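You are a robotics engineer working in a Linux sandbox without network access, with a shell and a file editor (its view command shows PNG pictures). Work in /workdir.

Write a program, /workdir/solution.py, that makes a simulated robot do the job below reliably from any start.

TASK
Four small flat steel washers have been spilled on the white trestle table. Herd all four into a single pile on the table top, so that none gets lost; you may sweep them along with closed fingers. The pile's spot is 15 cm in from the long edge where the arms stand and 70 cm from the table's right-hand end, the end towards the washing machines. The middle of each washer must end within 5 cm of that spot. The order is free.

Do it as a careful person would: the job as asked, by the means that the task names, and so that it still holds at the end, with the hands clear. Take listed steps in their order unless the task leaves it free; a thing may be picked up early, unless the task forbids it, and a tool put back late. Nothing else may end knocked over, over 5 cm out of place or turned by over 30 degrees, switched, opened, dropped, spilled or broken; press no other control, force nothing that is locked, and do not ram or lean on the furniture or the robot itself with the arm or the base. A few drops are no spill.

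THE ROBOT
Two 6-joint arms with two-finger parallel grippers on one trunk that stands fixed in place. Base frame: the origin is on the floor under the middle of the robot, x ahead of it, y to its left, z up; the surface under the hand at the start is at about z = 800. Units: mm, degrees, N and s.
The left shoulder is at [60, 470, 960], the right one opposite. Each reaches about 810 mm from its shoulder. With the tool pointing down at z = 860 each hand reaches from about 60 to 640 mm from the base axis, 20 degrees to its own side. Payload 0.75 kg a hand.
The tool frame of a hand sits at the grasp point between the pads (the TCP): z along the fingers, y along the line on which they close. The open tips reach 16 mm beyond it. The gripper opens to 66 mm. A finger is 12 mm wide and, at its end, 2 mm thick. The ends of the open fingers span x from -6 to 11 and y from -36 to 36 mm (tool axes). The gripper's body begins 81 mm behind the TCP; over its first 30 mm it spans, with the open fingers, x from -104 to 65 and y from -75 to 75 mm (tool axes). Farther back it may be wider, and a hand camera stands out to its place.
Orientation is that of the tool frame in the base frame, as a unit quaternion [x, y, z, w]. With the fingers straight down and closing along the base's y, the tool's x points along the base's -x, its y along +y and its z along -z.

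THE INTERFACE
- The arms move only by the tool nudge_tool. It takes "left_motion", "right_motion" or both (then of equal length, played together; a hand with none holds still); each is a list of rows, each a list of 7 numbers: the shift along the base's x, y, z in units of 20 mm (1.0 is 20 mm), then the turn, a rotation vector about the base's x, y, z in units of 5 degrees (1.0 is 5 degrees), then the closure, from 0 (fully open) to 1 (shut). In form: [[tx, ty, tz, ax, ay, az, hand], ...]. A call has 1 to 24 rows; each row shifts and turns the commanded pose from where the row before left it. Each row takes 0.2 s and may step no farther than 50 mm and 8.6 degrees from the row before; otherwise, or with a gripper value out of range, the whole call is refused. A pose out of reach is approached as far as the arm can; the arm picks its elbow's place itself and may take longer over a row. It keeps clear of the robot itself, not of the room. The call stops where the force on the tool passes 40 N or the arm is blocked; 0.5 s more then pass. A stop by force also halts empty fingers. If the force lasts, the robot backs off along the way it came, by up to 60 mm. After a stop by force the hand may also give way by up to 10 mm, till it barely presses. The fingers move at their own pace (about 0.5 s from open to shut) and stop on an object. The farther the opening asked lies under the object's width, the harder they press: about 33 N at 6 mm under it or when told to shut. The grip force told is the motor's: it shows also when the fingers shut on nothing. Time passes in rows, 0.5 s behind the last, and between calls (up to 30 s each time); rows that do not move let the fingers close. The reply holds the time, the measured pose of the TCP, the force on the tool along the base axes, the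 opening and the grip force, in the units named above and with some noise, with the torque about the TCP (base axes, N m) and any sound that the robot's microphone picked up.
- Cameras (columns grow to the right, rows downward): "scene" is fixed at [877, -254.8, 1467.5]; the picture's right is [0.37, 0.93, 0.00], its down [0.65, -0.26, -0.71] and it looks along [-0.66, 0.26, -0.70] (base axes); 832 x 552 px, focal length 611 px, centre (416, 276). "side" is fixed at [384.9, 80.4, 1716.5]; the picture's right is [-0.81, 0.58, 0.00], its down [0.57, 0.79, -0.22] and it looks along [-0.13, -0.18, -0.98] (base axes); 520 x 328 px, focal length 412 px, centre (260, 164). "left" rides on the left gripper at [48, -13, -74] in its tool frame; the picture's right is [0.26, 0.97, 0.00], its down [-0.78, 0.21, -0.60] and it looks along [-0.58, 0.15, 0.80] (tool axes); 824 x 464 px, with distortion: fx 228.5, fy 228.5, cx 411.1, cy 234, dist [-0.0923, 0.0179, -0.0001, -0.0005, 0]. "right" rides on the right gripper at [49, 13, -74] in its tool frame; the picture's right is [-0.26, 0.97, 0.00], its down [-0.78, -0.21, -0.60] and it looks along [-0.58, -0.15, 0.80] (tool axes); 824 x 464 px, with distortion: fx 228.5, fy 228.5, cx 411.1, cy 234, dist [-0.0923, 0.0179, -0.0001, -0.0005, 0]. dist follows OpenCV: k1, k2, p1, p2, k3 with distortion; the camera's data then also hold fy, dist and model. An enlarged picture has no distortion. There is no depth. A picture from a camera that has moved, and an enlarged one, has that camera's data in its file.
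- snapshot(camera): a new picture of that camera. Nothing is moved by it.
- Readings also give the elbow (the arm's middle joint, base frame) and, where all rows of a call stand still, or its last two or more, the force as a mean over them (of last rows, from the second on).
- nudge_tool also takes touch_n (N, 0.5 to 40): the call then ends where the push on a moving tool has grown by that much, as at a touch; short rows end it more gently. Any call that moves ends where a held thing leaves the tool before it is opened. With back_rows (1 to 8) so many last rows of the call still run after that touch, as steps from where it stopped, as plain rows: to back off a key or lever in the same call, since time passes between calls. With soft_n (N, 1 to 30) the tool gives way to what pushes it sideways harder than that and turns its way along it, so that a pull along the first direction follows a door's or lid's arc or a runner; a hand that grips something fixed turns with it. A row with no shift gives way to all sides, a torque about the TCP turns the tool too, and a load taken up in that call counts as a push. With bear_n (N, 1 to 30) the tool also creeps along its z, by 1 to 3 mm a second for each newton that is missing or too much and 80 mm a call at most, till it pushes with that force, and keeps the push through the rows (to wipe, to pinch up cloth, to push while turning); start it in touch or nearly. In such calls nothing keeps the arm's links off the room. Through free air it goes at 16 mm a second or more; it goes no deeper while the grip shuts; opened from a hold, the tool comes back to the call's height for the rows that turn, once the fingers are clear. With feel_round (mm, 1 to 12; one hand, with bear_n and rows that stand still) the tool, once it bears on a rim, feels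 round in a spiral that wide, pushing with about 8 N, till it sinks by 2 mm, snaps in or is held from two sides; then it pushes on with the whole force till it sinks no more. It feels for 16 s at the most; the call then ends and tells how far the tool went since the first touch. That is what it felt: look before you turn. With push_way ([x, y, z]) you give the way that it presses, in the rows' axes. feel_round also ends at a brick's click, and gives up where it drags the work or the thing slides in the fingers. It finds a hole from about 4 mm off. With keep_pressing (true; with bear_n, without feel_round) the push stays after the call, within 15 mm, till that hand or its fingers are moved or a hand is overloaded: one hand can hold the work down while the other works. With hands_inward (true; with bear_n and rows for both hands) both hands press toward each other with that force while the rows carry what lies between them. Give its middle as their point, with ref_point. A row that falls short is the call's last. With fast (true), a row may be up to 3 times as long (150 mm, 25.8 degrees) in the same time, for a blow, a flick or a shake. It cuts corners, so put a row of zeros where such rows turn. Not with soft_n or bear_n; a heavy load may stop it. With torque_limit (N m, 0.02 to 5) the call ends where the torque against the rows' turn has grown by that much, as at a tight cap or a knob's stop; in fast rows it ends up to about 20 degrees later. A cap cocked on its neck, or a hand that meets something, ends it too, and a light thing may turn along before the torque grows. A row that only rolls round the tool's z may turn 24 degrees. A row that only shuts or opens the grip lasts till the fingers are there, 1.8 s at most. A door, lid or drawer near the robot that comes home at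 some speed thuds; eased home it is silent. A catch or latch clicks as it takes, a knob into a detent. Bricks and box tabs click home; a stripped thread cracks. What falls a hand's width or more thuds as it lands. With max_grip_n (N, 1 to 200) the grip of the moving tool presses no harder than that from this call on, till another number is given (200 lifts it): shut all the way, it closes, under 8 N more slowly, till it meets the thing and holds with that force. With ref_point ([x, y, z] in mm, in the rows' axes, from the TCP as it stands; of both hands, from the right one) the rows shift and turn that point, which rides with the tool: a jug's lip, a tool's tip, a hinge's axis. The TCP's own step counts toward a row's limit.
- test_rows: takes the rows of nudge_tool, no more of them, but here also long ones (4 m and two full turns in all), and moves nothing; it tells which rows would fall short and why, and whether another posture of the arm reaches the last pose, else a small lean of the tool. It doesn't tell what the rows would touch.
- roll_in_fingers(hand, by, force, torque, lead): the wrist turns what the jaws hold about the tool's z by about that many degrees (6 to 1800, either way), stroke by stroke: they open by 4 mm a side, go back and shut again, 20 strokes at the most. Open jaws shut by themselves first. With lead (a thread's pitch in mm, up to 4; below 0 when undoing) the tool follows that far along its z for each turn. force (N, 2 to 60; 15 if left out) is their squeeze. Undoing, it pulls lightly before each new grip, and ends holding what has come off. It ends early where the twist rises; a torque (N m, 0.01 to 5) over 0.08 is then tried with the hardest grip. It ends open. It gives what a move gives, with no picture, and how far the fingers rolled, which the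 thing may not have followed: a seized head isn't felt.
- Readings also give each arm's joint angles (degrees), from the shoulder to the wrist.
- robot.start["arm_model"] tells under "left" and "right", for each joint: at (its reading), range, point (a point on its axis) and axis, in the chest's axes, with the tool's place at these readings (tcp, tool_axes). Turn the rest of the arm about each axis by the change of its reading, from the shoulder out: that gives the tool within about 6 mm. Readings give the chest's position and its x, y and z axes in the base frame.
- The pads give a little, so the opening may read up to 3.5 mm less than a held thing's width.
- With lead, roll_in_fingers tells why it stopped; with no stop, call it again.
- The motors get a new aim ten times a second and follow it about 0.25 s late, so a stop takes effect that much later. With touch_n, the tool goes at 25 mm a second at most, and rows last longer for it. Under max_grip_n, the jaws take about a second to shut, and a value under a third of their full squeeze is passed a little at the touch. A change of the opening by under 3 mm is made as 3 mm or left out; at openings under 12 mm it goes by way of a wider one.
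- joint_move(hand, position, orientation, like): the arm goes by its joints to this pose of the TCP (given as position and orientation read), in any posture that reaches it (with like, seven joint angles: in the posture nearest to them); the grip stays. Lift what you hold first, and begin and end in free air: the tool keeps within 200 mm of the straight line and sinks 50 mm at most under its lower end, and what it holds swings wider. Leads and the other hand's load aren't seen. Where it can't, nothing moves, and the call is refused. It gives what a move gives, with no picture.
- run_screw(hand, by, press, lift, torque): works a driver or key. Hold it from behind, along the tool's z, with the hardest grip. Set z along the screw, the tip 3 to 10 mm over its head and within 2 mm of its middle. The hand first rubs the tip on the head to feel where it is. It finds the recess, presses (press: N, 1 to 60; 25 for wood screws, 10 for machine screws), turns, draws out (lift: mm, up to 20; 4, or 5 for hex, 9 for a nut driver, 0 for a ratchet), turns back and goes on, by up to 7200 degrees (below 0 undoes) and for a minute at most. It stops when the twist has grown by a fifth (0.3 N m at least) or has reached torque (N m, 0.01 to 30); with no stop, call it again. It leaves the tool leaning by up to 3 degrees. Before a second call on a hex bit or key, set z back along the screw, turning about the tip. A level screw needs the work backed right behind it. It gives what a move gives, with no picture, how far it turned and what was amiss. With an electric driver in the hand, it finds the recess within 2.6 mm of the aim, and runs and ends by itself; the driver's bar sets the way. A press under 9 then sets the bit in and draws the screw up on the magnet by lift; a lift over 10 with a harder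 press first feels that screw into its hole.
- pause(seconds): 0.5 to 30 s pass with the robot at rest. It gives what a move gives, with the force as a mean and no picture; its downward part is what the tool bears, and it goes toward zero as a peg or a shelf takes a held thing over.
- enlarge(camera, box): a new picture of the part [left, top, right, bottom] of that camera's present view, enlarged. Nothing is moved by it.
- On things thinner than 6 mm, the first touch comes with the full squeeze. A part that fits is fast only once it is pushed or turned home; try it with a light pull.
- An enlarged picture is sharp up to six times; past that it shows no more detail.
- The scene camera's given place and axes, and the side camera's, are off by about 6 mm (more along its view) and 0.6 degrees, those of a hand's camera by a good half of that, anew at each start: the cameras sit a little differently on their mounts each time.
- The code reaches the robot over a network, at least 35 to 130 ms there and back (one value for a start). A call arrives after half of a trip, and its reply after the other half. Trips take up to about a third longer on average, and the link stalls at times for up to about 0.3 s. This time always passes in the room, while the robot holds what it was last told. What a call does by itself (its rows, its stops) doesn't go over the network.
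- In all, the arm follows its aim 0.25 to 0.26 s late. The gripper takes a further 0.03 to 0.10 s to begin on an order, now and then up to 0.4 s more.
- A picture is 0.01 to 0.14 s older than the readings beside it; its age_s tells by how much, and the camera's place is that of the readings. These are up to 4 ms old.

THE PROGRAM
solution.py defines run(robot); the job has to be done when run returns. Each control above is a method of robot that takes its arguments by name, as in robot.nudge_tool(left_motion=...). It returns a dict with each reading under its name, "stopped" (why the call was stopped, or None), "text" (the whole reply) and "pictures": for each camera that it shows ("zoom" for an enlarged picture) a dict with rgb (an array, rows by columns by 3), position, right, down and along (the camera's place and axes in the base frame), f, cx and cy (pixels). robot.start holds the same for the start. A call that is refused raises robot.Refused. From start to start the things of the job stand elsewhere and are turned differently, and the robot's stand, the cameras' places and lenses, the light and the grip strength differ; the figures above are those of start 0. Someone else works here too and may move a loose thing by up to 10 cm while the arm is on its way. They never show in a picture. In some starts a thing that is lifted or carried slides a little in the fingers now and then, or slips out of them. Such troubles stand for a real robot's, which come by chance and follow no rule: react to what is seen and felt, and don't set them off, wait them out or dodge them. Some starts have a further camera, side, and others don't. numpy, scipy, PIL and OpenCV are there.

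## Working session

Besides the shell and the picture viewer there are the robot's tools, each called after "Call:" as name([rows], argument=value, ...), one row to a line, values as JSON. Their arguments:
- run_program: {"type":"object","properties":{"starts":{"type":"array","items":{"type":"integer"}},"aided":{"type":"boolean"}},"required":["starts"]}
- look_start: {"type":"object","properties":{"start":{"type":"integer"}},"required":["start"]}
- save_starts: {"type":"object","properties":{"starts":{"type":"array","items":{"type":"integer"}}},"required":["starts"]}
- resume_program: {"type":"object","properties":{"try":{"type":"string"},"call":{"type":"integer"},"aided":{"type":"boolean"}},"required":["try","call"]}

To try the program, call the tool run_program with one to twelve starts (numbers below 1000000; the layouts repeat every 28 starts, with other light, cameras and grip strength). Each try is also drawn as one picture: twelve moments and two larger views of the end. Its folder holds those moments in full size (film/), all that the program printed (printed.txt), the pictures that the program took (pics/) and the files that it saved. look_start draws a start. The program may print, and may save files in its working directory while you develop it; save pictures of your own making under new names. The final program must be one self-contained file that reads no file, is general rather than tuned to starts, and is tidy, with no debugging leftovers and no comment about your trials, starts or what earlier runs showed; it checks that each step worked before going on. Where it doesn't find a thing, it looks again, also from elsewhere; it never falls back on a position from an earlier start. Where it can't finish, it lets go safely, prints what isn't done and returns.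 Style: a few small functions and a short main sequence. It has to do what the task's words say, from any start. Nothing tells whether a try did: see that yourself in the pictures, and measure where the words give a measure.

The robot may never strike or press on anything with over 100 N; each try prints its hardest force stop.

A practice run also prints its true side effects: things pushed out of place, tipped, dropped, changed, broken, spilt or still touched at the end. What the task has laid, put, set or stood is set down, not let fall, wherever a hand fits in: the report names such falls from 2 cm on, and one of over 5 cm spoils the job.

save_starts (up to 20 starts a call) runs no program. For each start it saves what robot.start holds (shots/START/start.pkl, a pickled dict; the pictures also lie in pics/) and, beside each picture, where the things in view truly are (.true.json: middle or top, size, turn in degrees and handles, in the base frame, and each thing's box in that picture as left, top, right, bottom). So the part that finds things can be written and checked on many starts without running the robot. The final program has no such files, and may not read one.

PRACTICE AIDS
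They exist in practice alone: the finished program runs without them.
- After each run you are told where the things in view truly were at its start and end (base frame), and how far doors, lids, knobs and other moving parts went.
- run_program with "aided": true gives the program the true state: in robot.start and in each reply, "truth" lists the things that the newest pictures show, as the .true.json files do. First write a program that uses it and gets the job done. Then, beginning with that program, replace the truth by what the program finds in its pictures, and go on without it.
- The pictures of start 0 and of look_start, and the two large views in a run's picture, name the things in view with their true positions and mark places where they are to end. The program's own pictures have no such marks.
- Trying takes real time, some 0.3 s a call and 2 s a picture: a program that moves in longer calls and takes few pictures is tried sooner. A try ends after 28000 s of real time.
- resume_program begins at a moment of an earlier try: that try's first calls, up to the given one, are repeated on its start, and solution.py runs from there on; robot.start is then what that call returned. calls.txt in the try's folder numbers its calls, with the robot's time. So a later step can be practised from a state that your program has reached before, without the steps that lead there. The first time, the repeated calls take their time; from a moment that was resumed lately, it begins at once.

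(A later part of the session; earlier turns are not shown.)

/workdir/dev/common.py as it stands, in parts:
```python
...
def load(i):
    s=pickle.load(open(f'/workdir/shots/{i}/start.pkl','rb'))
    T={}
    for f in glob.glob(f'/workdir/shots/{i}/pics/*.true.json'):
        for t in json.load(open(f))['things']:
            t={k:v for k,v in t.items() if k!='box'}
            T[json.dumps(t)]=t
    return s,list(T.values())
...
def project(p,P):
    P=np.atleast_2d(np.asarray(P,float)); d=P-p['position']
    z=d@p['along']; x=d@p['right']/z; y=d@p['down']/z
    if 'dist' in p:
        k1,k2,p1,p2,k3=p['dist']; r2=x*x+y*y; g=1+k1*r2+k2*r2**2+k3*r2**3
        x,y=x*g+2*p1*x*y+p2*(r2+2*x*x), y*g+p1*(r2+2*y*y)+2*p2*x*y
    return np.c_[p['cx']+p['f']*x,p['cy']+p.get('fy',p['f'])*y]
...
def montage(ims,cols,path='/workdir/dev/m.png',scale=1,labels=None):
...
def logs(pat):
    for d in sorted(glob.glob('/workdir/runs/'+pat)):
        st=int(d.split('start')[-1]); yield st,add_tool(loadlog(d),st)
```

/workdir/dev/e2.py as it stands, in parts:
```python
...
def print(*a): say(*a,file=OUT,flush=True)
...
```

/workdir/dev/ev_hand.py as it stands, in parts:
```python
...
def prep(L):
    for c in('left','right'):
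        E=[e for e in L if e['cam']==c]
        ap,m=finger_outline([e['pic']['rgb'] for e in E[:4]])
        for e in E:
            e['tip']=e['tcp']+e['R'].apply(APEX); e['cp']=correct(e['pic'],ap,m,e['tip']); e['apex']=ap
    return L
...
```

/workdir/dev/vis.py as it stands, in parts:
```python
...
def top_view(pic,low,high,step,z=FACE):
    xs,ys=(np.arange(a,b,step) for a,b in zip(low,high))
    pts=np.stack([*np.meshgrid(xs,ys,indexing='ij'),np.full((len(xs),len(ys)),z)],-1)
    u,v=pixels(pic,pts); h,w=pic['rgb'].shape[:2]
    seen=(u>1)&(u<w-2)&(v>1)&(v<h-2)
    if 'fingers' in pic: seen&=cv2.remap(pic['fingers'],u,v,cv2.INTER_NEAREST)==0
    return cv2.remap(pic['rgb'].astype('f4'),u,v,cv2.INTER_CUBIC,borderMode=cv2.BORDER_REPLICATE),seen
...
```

View /workdir/dev/m.png

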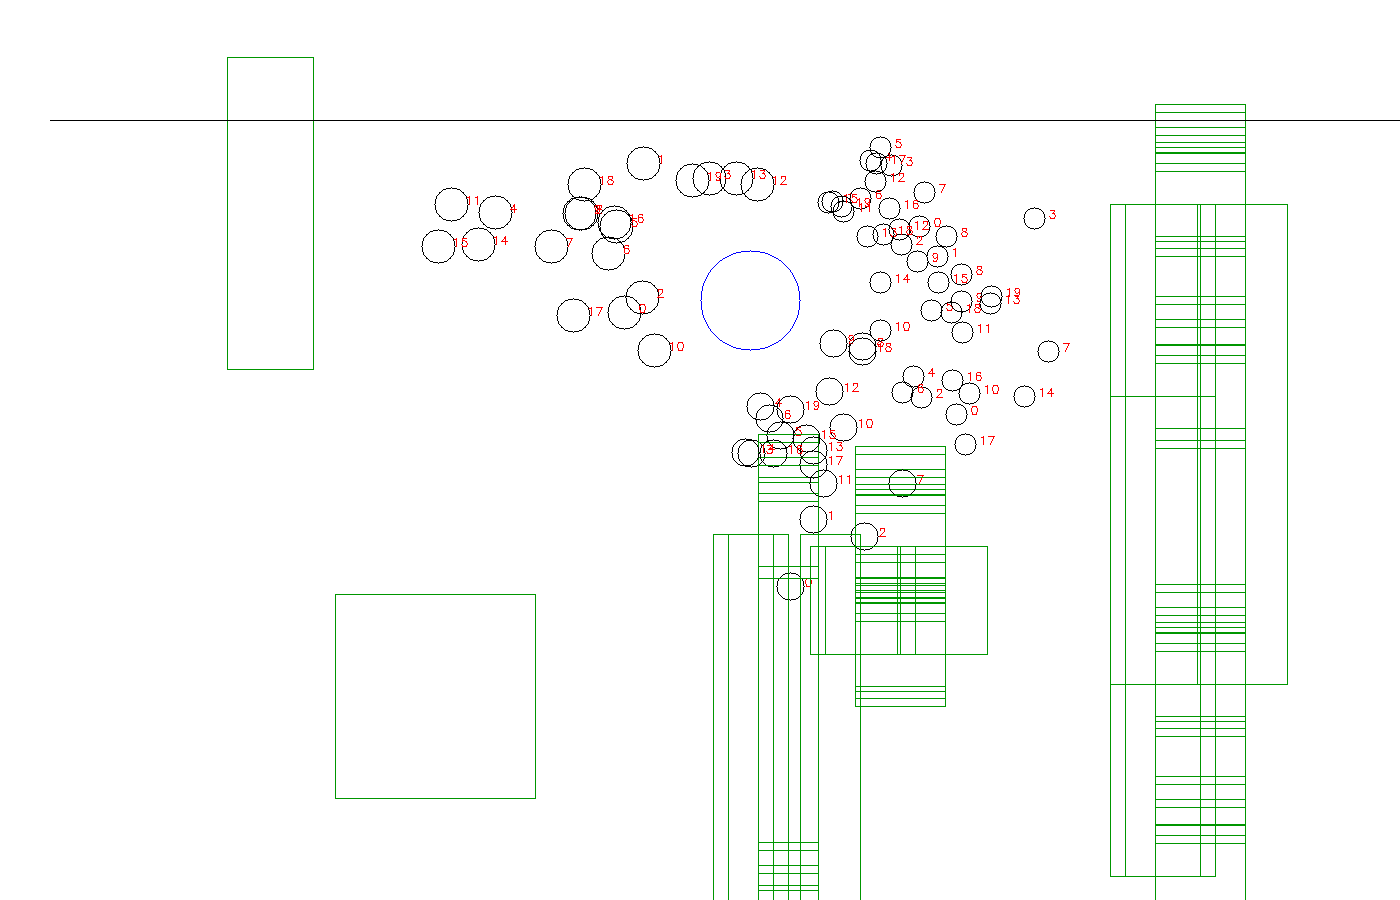

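```bash
cd /workdir; cat > /tmp/a.py <<'E'
import sys,time; sys.path.insert(0,'/workdir/dev')
from common import *
ims=[];lab=[]
C=[(i,load(i)[0]) for i in range(20)]
for i,s in C: print(i,s['pictures']['scene']['position'],s['pictures']['side']['position'])
C.sort(key=lambda c:c[1]['pictures']['scene']['position'][1])
for i,s in C[:3]+C[-3:]:
  for cam in('scene','side'):
    p=s['pictures'][cam]; h='left' if s['pictures']['scene']['position'][1]<0 else 'right'
    R=Rot.from_quat(s[h+'_orientation']); t=s[h+'_position']
    c=project(p,t+R.apply([0,0,-70]))[0]; k=3
    im=cv2.getRectSubPix(p['rgb'],(130,130),tuple(map(float,c))); im=cv2.resize(im,None,fx=k,fy=k,interpolation=cv2.INTER_CUBIC)
    im=(255*(im/255.)**0.5).astype('u1')
    B=project(p,t+R.apply([(-104,-75,-81),(65,-75,-81),(65,75,-81),(-104,75,-81)]))
    cv2.polylines(im,[((B-c+64.5)*k).astype('i4')],True,(255,0,0))
    ims.append(im);lab.append(f'{i} {cam} {h}')
montage(ims,4,labels=lab)
E
python3 /tmp/a.py | head -8
```

```text
0 [ 877.  -254.8 1467.5] [ 384.9   80.4 1716.5]
1 [1015.5 -612.5 1539. ] [ 366.9  137.  1720.3]
2 [ 815.4 -344.  1343.4] [ 502.    57.2 1671.9]
3 [ -90.6  460.3 1485. ] [ 114.4   -5.3 2062. ]
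4 [ 643.8 -386.4 1514.5] [  78.3   47.7 1687.7]
5 [ 715.2 -107.4 1492.7] [-105.6  273.4 1952.6]
6 [ -80.7 -458.3 1380.8] [  33.2   88.7 1640.3]
7 [ 714.1 -245.  1570.7] [ -28.9  -68.7 1691.7]
```

View /workdir/dev/m.png

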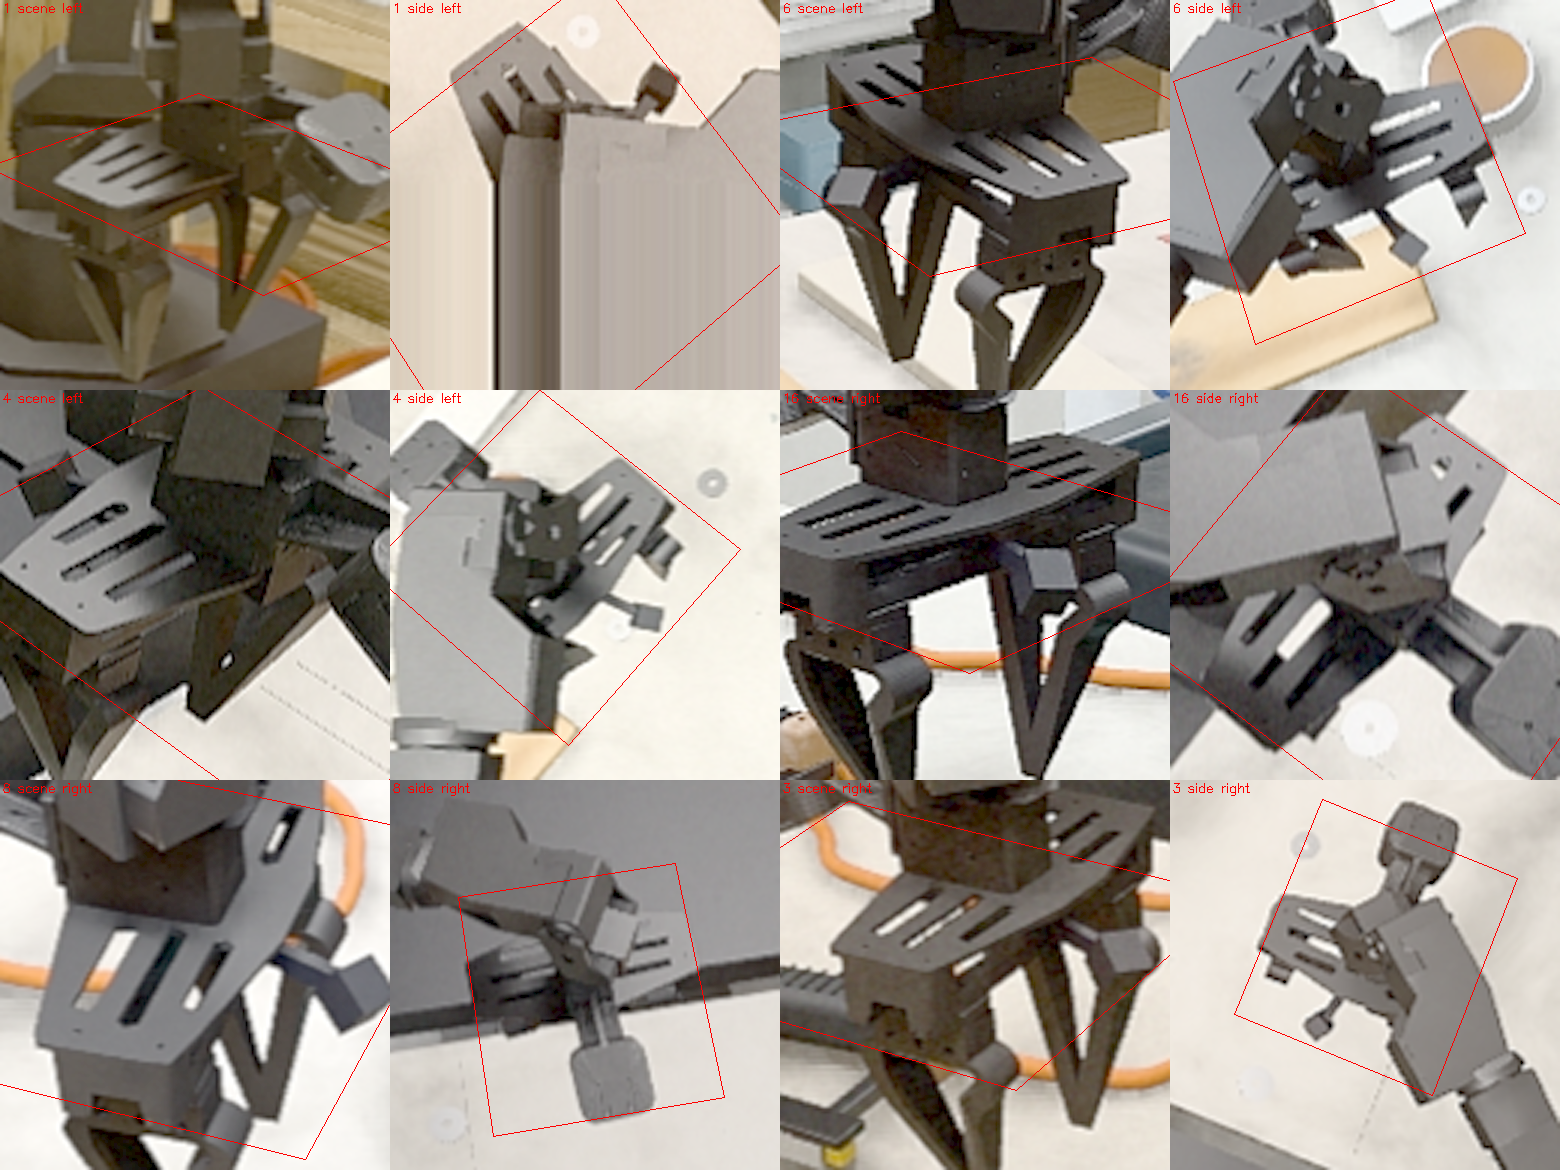

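```bash
cd /workdir; cat > /tmp/a.py <<'E'
import sys,time; sys.path.insert(0,'/workdir/dev')
from common import *; from vis import *; from ev_hand import prep
ims=[];lab=[]
for st,L in logs('007*'):
    prep(L); tb=L[0]['table']; e,n=tb[0]-400,tb[1]-725
    P=[x.get('cp',x['pic']) for x in L if x['label'] in('park','survey','edgehigh') and x['cam']!='side']
    lo,hi=(e,n+250),(e+500,n+1150)
    cnt=0
    for p in P:
        img,seen=top_view(p,lo,hi,4,890)
        g=img.min(2); white=np.percentile(g[seen],75)
        cnt=cnt+(seen&(g>0.7*white))
    tall=ndimage.binary_opening(cnt==0,np.ones((4,4)))
    im=np.dstack([cnt*35.]*3); im[tall]=(255,0,0)
    im=cv2.resize(im,None,fx=2,fy=2,interpolation=cv2.INTER_NEAREST)
    cv2.rectangle(im,((90-250)//2,35//2),((350-250)//2,121//2),(0,255,0))
    ims.append(im);lab.append(st)
montage(ims,3,labels=lab)
E
python3 /tmp/a.py | head -8
```

```text
(no output)
```

View /workdir/dev/m.png

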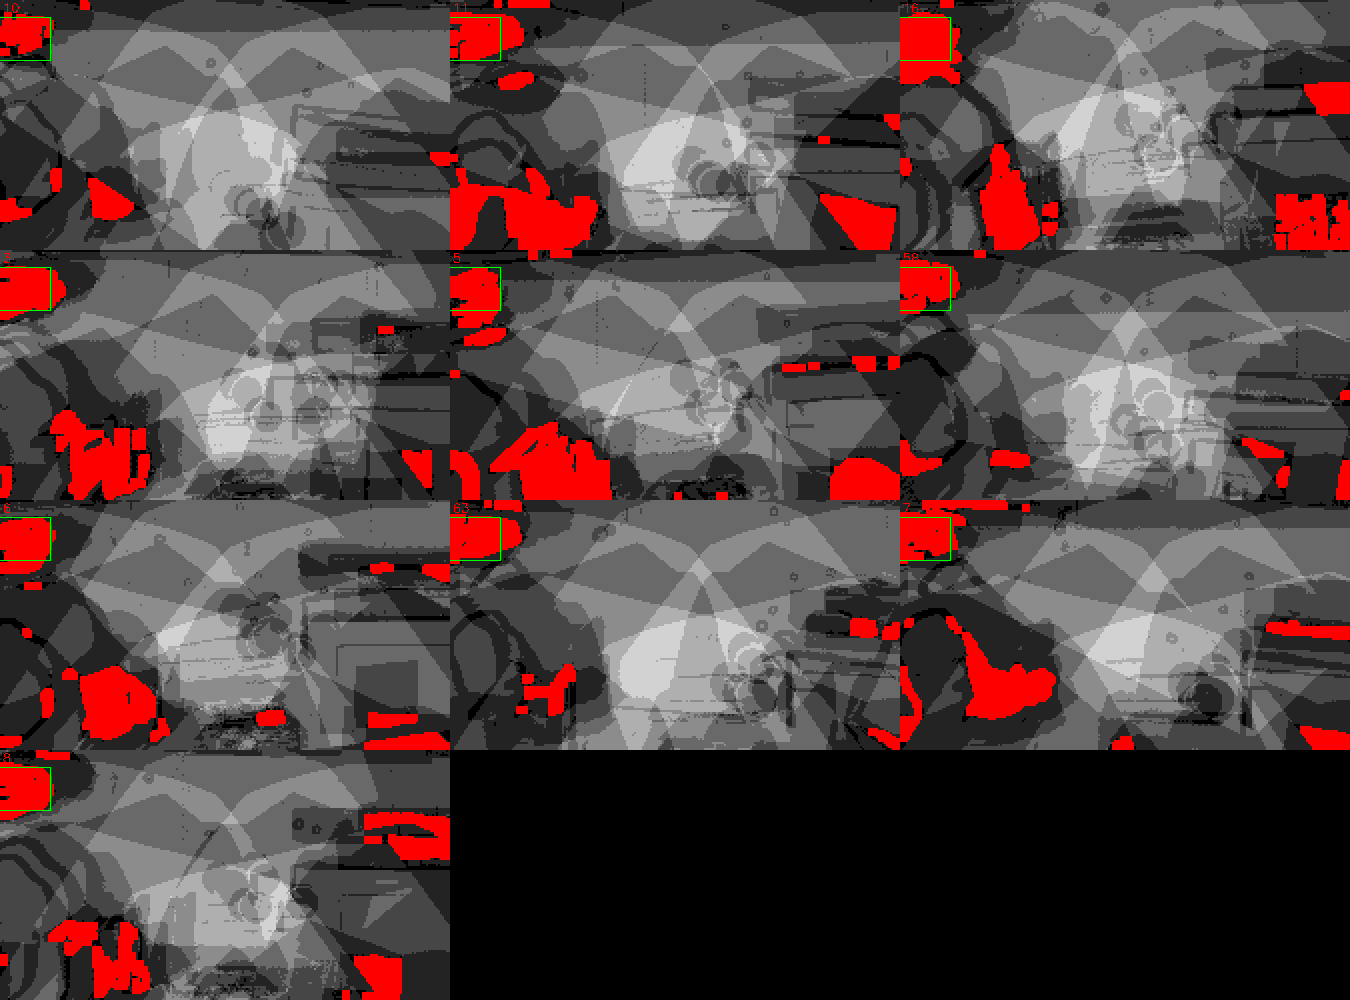

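```bash
cd /workdir; cat > /tmp/a.py <<'E'
import sys,time; sys.path.insert(0,'/workdir/dev')
from common import *; from vis import *; from ev_hand import prep
ims=[];lab=[]
for st,L in logs('007*'):
    prep(L); tb=L[0]['table']; e,n=tb[0]-400,tb[1]-725
    P=[x.get('cp',x['pic']) for x in L if x['label'] in('park','survey','edgehigh')]
    lo,hi=(e,n+200),(e+500,n+1150)
    cnt=0
    for p in P:
        img,seen=top_view(p,lo,hi,4,880)
        t=img/np.percentile(img[seen],75,axis=0)
        cnt=cnt+(seen&(t.min(2)>0.55)&(np.ptp(t,axis=2)<0.12))
    tall=ndimage.binary_opening(ndimage.median_filter(cnt==0,5),np.ones((7,7)))
    im=np.dstack([cnt*30.]*3); im[cnt==0]=(0,0,255); im[tall]=(255,0,0)
    im=cv2.resize(im,None,fx=2,fy=2,interpolation=cv2.INTER_NEAREST)
    cv2.rectangle(im,((90-200)//2,35//2),((350-200)//2,121//2),(0,255,0))
    ims.append(im);lab.append(st)
montage(ims,3,labels=lab)
E
python3 /tmp/a.py | head -8
```

```text
(no output)
```

View /workdir/dev/m.png

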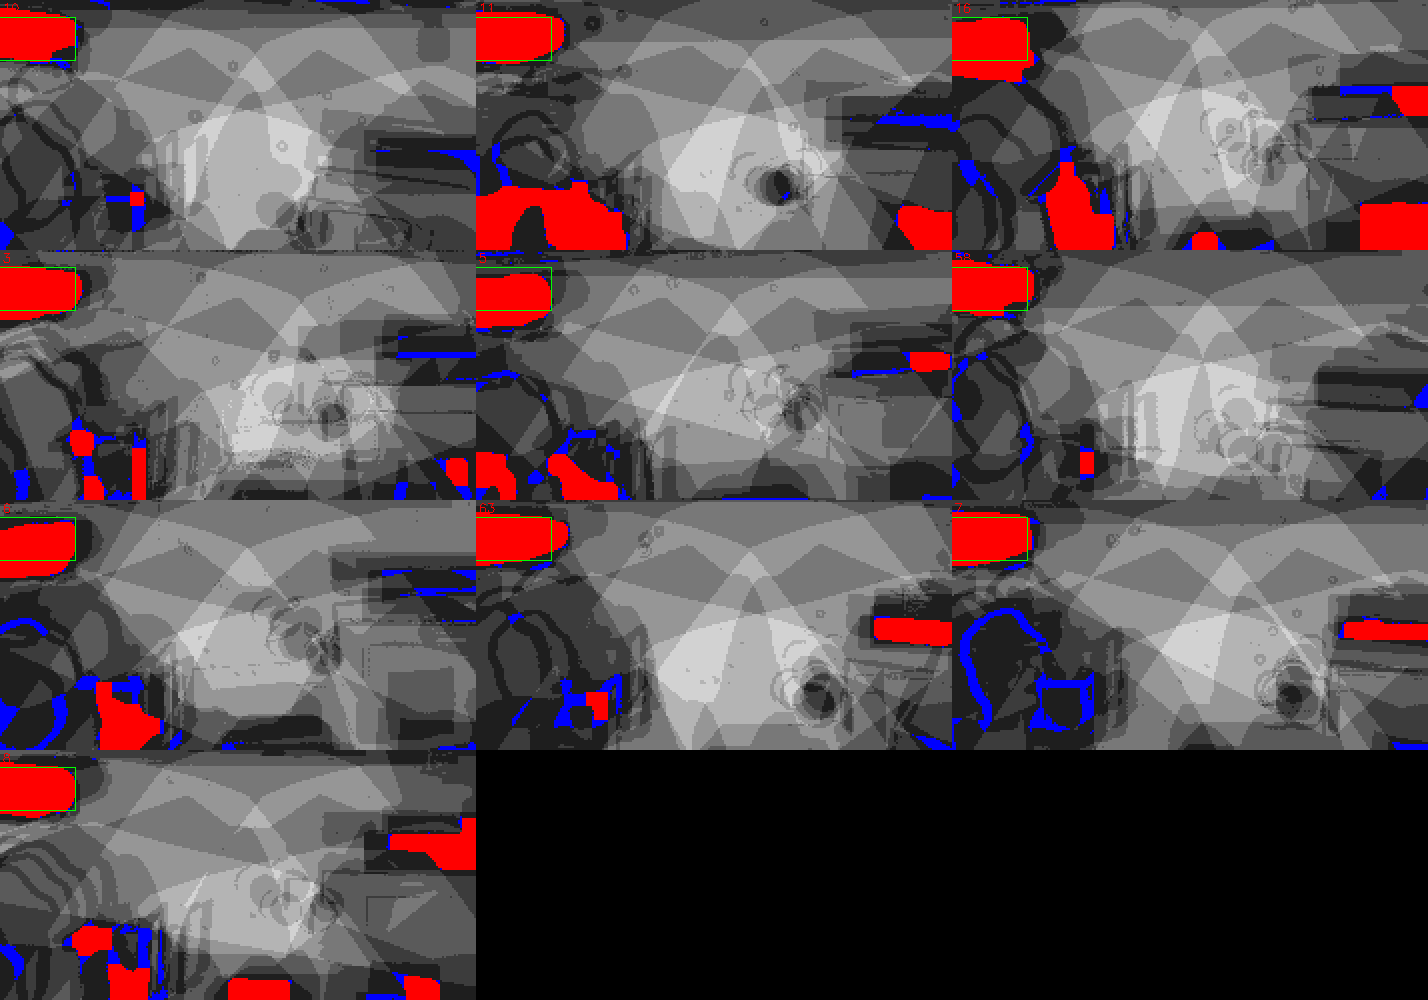

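```bash
cd /workdir; cut -c1-150 runs/007_start11/out.txt | sed -n 1,75p
```

```text
  left move [ 300.  330. 1020.] [0. 0.] err [ 0.  -1.7  0.4] rot [0.2 0.6 0.2] F [10.3, -6.9, 4.6]
  right move [ 300. -330. 1020.] [0. 0.] err [ 1.1  1.1 -2.1] rot [-0.3  0.7  0. ] F [10.3, 8.5, 4.8]
  right move [ 240. -100. 1020.] [0. 0.] err [-0.9 -4.6  3.3] rot [ 0.3 -1.4  0.2] F [-6.2, -15.4, -7.0]
  right move [ 248.9 -100.   850. ] [0 0] err [-1.4  1.   3.4] rot [ 0.2  0.1 -0.2] F [0.1, 1.6, 6.4]
  right move [ 247.5  -99.  1020. ] [0. 0.] err [  2.1   2.4 -19.1] rot [-1.8  1.  -0.2] F [1.1, 1.3, -8.0]
  right move [ 480. -200. 1020.] [0. 0.] err [ 0.1 -0.1 13.9] rot [ 1.5 -0.7  0.2] F [-20.9, -13.3, -9.9]
  right move [ 440. -740. 1020.] [0. 0.] err [-2.1  2.2  1.7] rot [ 1.4 -0.3  0. ] F [-15.2, 12.6, -7.6]
  right move [ 440.  -762.1  860. ] [0 0] err [-1.3 -1.1  5. ] rot [-0.5 -0.1 -0.1] F [2.3, -0.7, 6.1]
  right move [ 438.7 -763.1 1020. ] [0. 0.] err [  2.   -1.7 -24.3] rot [1.3 2.1 0.2] F [1.2, -0.2, -8.7]
  right move [ 300. -330. 1020.] [0. 0.] err [-2.8 -1.4 18.2] rot [-1.6 -1.5 -0.2] F [-7.5, -6.2, -8.3]
  left move [ 480.  150. 1020.] [-8.  6.] err [0.1 4.3 0.2] rot [-0.8 -0.7 -0.2] F [-19.3, 14.4, -9.6]
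  left move [ 240.  120. 1020.] [0. 0.] err [ 3.4 -3.9 -6.1] rot [ 1.3  0.  -0.2] F [8.5, -15.1, 2.9]
  left move [ 300.  330. 1020.] [0. 0.] err [-0.1 -1.2  7.9] rot [-0.8  0.5  0.2] F [10.4, -6.5, 2.6]
W [[276.0, 43.0], [270.0, -349.0], [503.0, 23.0], [377.0, 162.0]]
  right move [ 276.   43. 1020.] [ -9. -20.] err [ 3.8 -0.6 -1.4] rot [-0.8 -0.4 -0.2] F [-8.2, -22.4, -9.1]
  right move [267.2  39.9 880. ] [0. 0.] err [-0.2  0.1  2.4] rot [0.2 0.  0. ] F [-4.6, -12.9, 1.2]
  right move [273.1  42.  825. ] [0. 0.] err [-1.7  3.5  1.1] rot [ 0.1 -0.1  0. ] F [0.3, 2.5, 5.5]
  right move [276.  43. 803.] [0. 0.] err [-0.5 -1.1  0.5] rot [ 0.2 -0.1  0. ] F [-0.9, 1.0, 5.8]
   bear [275.8  42.2 803.2] [1.01, 4.77, 10.54]
   bear [275.9  42.2 803.2] [0.45, 2.76, 10.29]
  right move [309.4   0.1 803.2] [0. 0.] err [-6.2  7.2 -0.4] rot [0.7 0.2 0.6] F [4.3, 21.2, 10.7]
  right move [303.9  -4.8 802.8] [0. 0.] err [ 2.7  0.  -0.1] rot [ 0.2  0.2 -0.1] F [6.5, 21.1, 9.9]
  right move [323.7 -24.6 802.7] [0. 0.] err [-3.4  1.3 -0.2] rot [ 0.  -0.1  0.1] F [4.4, 19.0, 11.8]
  right move [337.8 -38.8 802.5] [0. 0.] err [-0.1 -0.5 -0.4] rot [-0.2 -0.1  0.2] F [4.8, 18.2, 10.5]
   aim [338. -38.] got [336. -37.]
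  right move [337.7 -39.3 900. ] [0. 0.] err [  4.8 -15.2 -28.3] rot [-3.2  1.5 -0.9] F [0.3, 0.4, -8.4]
   after lift [337. -42.]
W [[337.0, -42.0], [270.0, -349.0], [503.0, 23.0], [377.0, 162.0]]
  right move [ 342.6  -54.4 1020. ] [0. 0.] err [ 5.6  7.6 15.5] rot [ 1.4 -1.1 -0.1] F [-10.2, -14.8, -8.7]
  right move [ 300. -330. 1020.] [0. 0.] err [1.5 1.8 6. ] rot [0.5 0.8 0.2] F [11.0, 6.9, 3.2]
  left move [ 503.   23. 1020.] [-35.  36.] err [-3.   5.9 -0.8] rot [-0.1 -0.2  0.1] F [-16.7, 16.4, -7.3]
  left move [507.9  10.  880. ] [-17.  17.] err [-2.9  0.1  0. ] rot [-0.1 -0.2 -0.1] F [-19.7, 22.2, -3.1]
  left move [504.6  18.7 825. ] [-17.  17.] err [ -3.8   2.9 -22.4] rot [1.5 1.3 0. ] F [22.8, -24.7, -1.6]
  left move [502.  24. 803.] [-17.  17.] err [-1.  -1.7 -0.1] rot [-0.1  0.  -0. ] F [13.7, -15.5, -4.5]
   bear [506.1  19.3 802.6] [16.24, -16.88, 3.44]
   bear [507.2  18.3 802.6] [10.84, -11.66, 9.96]
  left move [413.6 -27.3 802.6] [-7. 10.] err [ 9.9  4.8 -2.2] rot [-0.6 -1.2  0.4] F [-6.5, 13.6, 8.7]
  left move [401.1  -9.8 800.4] [-1.  2.] err [-2.1 -3.7 -1.6] rot [-0.2  0.1 -0.2] F [5.4, -4.2, 9.0]
  left move [383.4 -27.4 798.8] [-2.  3.] err [4.2 5.1 0. ] rot [0.8 0.2 0.6] F [8.1, -3.5, 9.9]
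  left move [369.3 -41.6 798.8] [-3.  5.] err [-5.3 -1.7  0.3] rot [ 0.2  0.5 -0.2] F [-9.9, 19.4, 5.0]
   aim [364.1 -35.9] got [370. -38.]
  left move [364.  -43.3 900. ] [-8. 14.] err [ -7.1  -0.  -32.5] rot [ 2.4  1.8 -0.6] F [7.3, -10.5, -4.9]
   after lift [367. -37.]
W [[337.0, -42.0], [270.0, -349.0], [367.0, -37.0], [377.0, 162.0]]
  left move [ 356.8  -43.3 1020. ] [-18.  31.] err [ 2.7 -6.2 -2.4] rot [ 0.1 -0.   0. ] F [0.7, -2.6, -6.3]
  left move [ 377.  162. 1020.] [0. 0.] err [ 0.3 -2.6 17.8] rot [-1.4 -0.1  0.1] F [13.7, -15.2, 3.8]
  left move [377.9 158.5 880. ] [0. 0.] err [-2.3  5.4 18.2] rot [-1.3 -1.3  0.2] F [2.3, -0.5, 5.8]
  left move [377.3 160.8 825. ] [0. 0.] err [-0.1  1.5 -0.2] rot [-0.1 -0.1 -0.2] F [2.1, -2.0, 5.8]
  left move [377. 162. 803.] [0. 0.] err [ 0.8 -0.4 -1.7] rot [ 0.2  0.1 -0.2] F [2.2, -0.3, 5.5]
   bear [377.9 161.3 799.4] [2.14, -0.89, 10.81]
   bear [377.9 161.2 799.4] [2.47, -1.12, 10.52]
  left move [359.1  13.7 799.4] [0. 0.] err [ 3.5  4.2 -0.7] rot [-0.3 -0.5  0.3] F [-9.1, 18.6, 9.7]
  left move [412.4 -29.8 798.7] [-9. 13.] err [-8.1 -6.6  1.7] rot [ 0.1  0.1 -0.2] F [-16.1, 21.1, 8.5]
  left move [396.9 -96.8 800.4] [-19.  33.] err [8.1 4.8 2.4] rot [ 0.3 -0.1  0.3] F [7.2, -8.6, 12.3]
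  left move [377.1 -77.  802.9] [-13.  23.] err [ 7.1 -3.1 -2.6] rot [-1.4 -0.9  0.7] F [16.8, -22.5, 7.1]
  left move [363.  -62.8 800.2] [-8. 14.] err [-3.7  1.7 -1.9] rot [ 0.7  0.5 -0. ] F [-7.8, 19.9, 6.5]
   aim [362. -62.] got [367. -37.]
  left move [359.3 -61.1 900. ] [-12.  21.] err [ -9.1   2.1 -35.1] rot [ 3.2  2.2 -0.7] F [14.9, -26.3, -1.9]
   after lift [367. -37.]
W [[337.0, -42.0], [270.0, -349.0], [367.0, -37.0], [410.0, -83.0]]
  left move [ 350.1  -59.  1020. ] [-19.  35.] err [ 2.4 -5.6 -0.2] rot [0.3 0.1 0.1] F [7.4, -15.6, 0.2]
  left move [ 300.  330. 1020.] [0. 0.] err [-0.1 -1.9 25.1] rot [-2.5 -0.5  0.2] F [11.7, -7.8, 3.3]
  right move [ 410.  -83. 1020.] [-4. -4.] err [-1.5 -3.  -0. ] rot [ 0.7 -0.8  0.2] F [-16.2, -19.7, -9.8]
  right move [401.4 -76.6 880. ] [0. 0.] err [0.7 1.5 4.5] rot [-0.1 -0.5 -0.2] F [2.7, 1.4, 4.5]
  right move [407.1 -80.9 825. ] [0. 0.] err [-1.6  1.4 -0.1] rot [-0.1  0.1 -0.2] F [1.2, 2.1, 6.6]
  right move [410. -83. 803.] [0. 0.] err [-0.9 -0.5 -0.1] rot [-0.1  0.1  0.3] F [1.8, 2.0, 5.0]
   bear [409.7 -83.1 802.2] [-1.32, 0.06, 10.44]
   bear [409.8 -83.1 802.2] [-1.34, -0.04, 10.04]
  right move [406.8 -81.4 802.2] [0. 0.] err [ 3.1 -1.6  0. ] rot [ 0.2 -0.2  0. ] F [-3.2, -5.8, 9.7]
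  right move [395.8 -96.  802.2] [0. 0.] err [2.6 3.  0.1] rot [ 0.6 -0.5 -0.3] F [15.1, 14.7, 10.7]
  right move [376.  -76.2 802.3] [0. 0.] err [ 4.4 -5.  -0.1] rot [-0.2 -0.3  0.1] F [6.6, 2.6, 9.0]
  right move [361.9 -62.1 802.2] [0. 0.] err [-1.8 -1.7 -0.1] rot [-0.3 -0.1 -0.3] F [-7.1, -15.1, 8.5]
   aim [362. -62.] got [363. -65.]
  right move [360.  -63.8 900. ] [0. 0.] err [ -9.8  -0.6 -32.2] rot [-2.8  2.8  0.1] F [-0.2, 1.4, -8.3]
   after lift [361. -64.]
```

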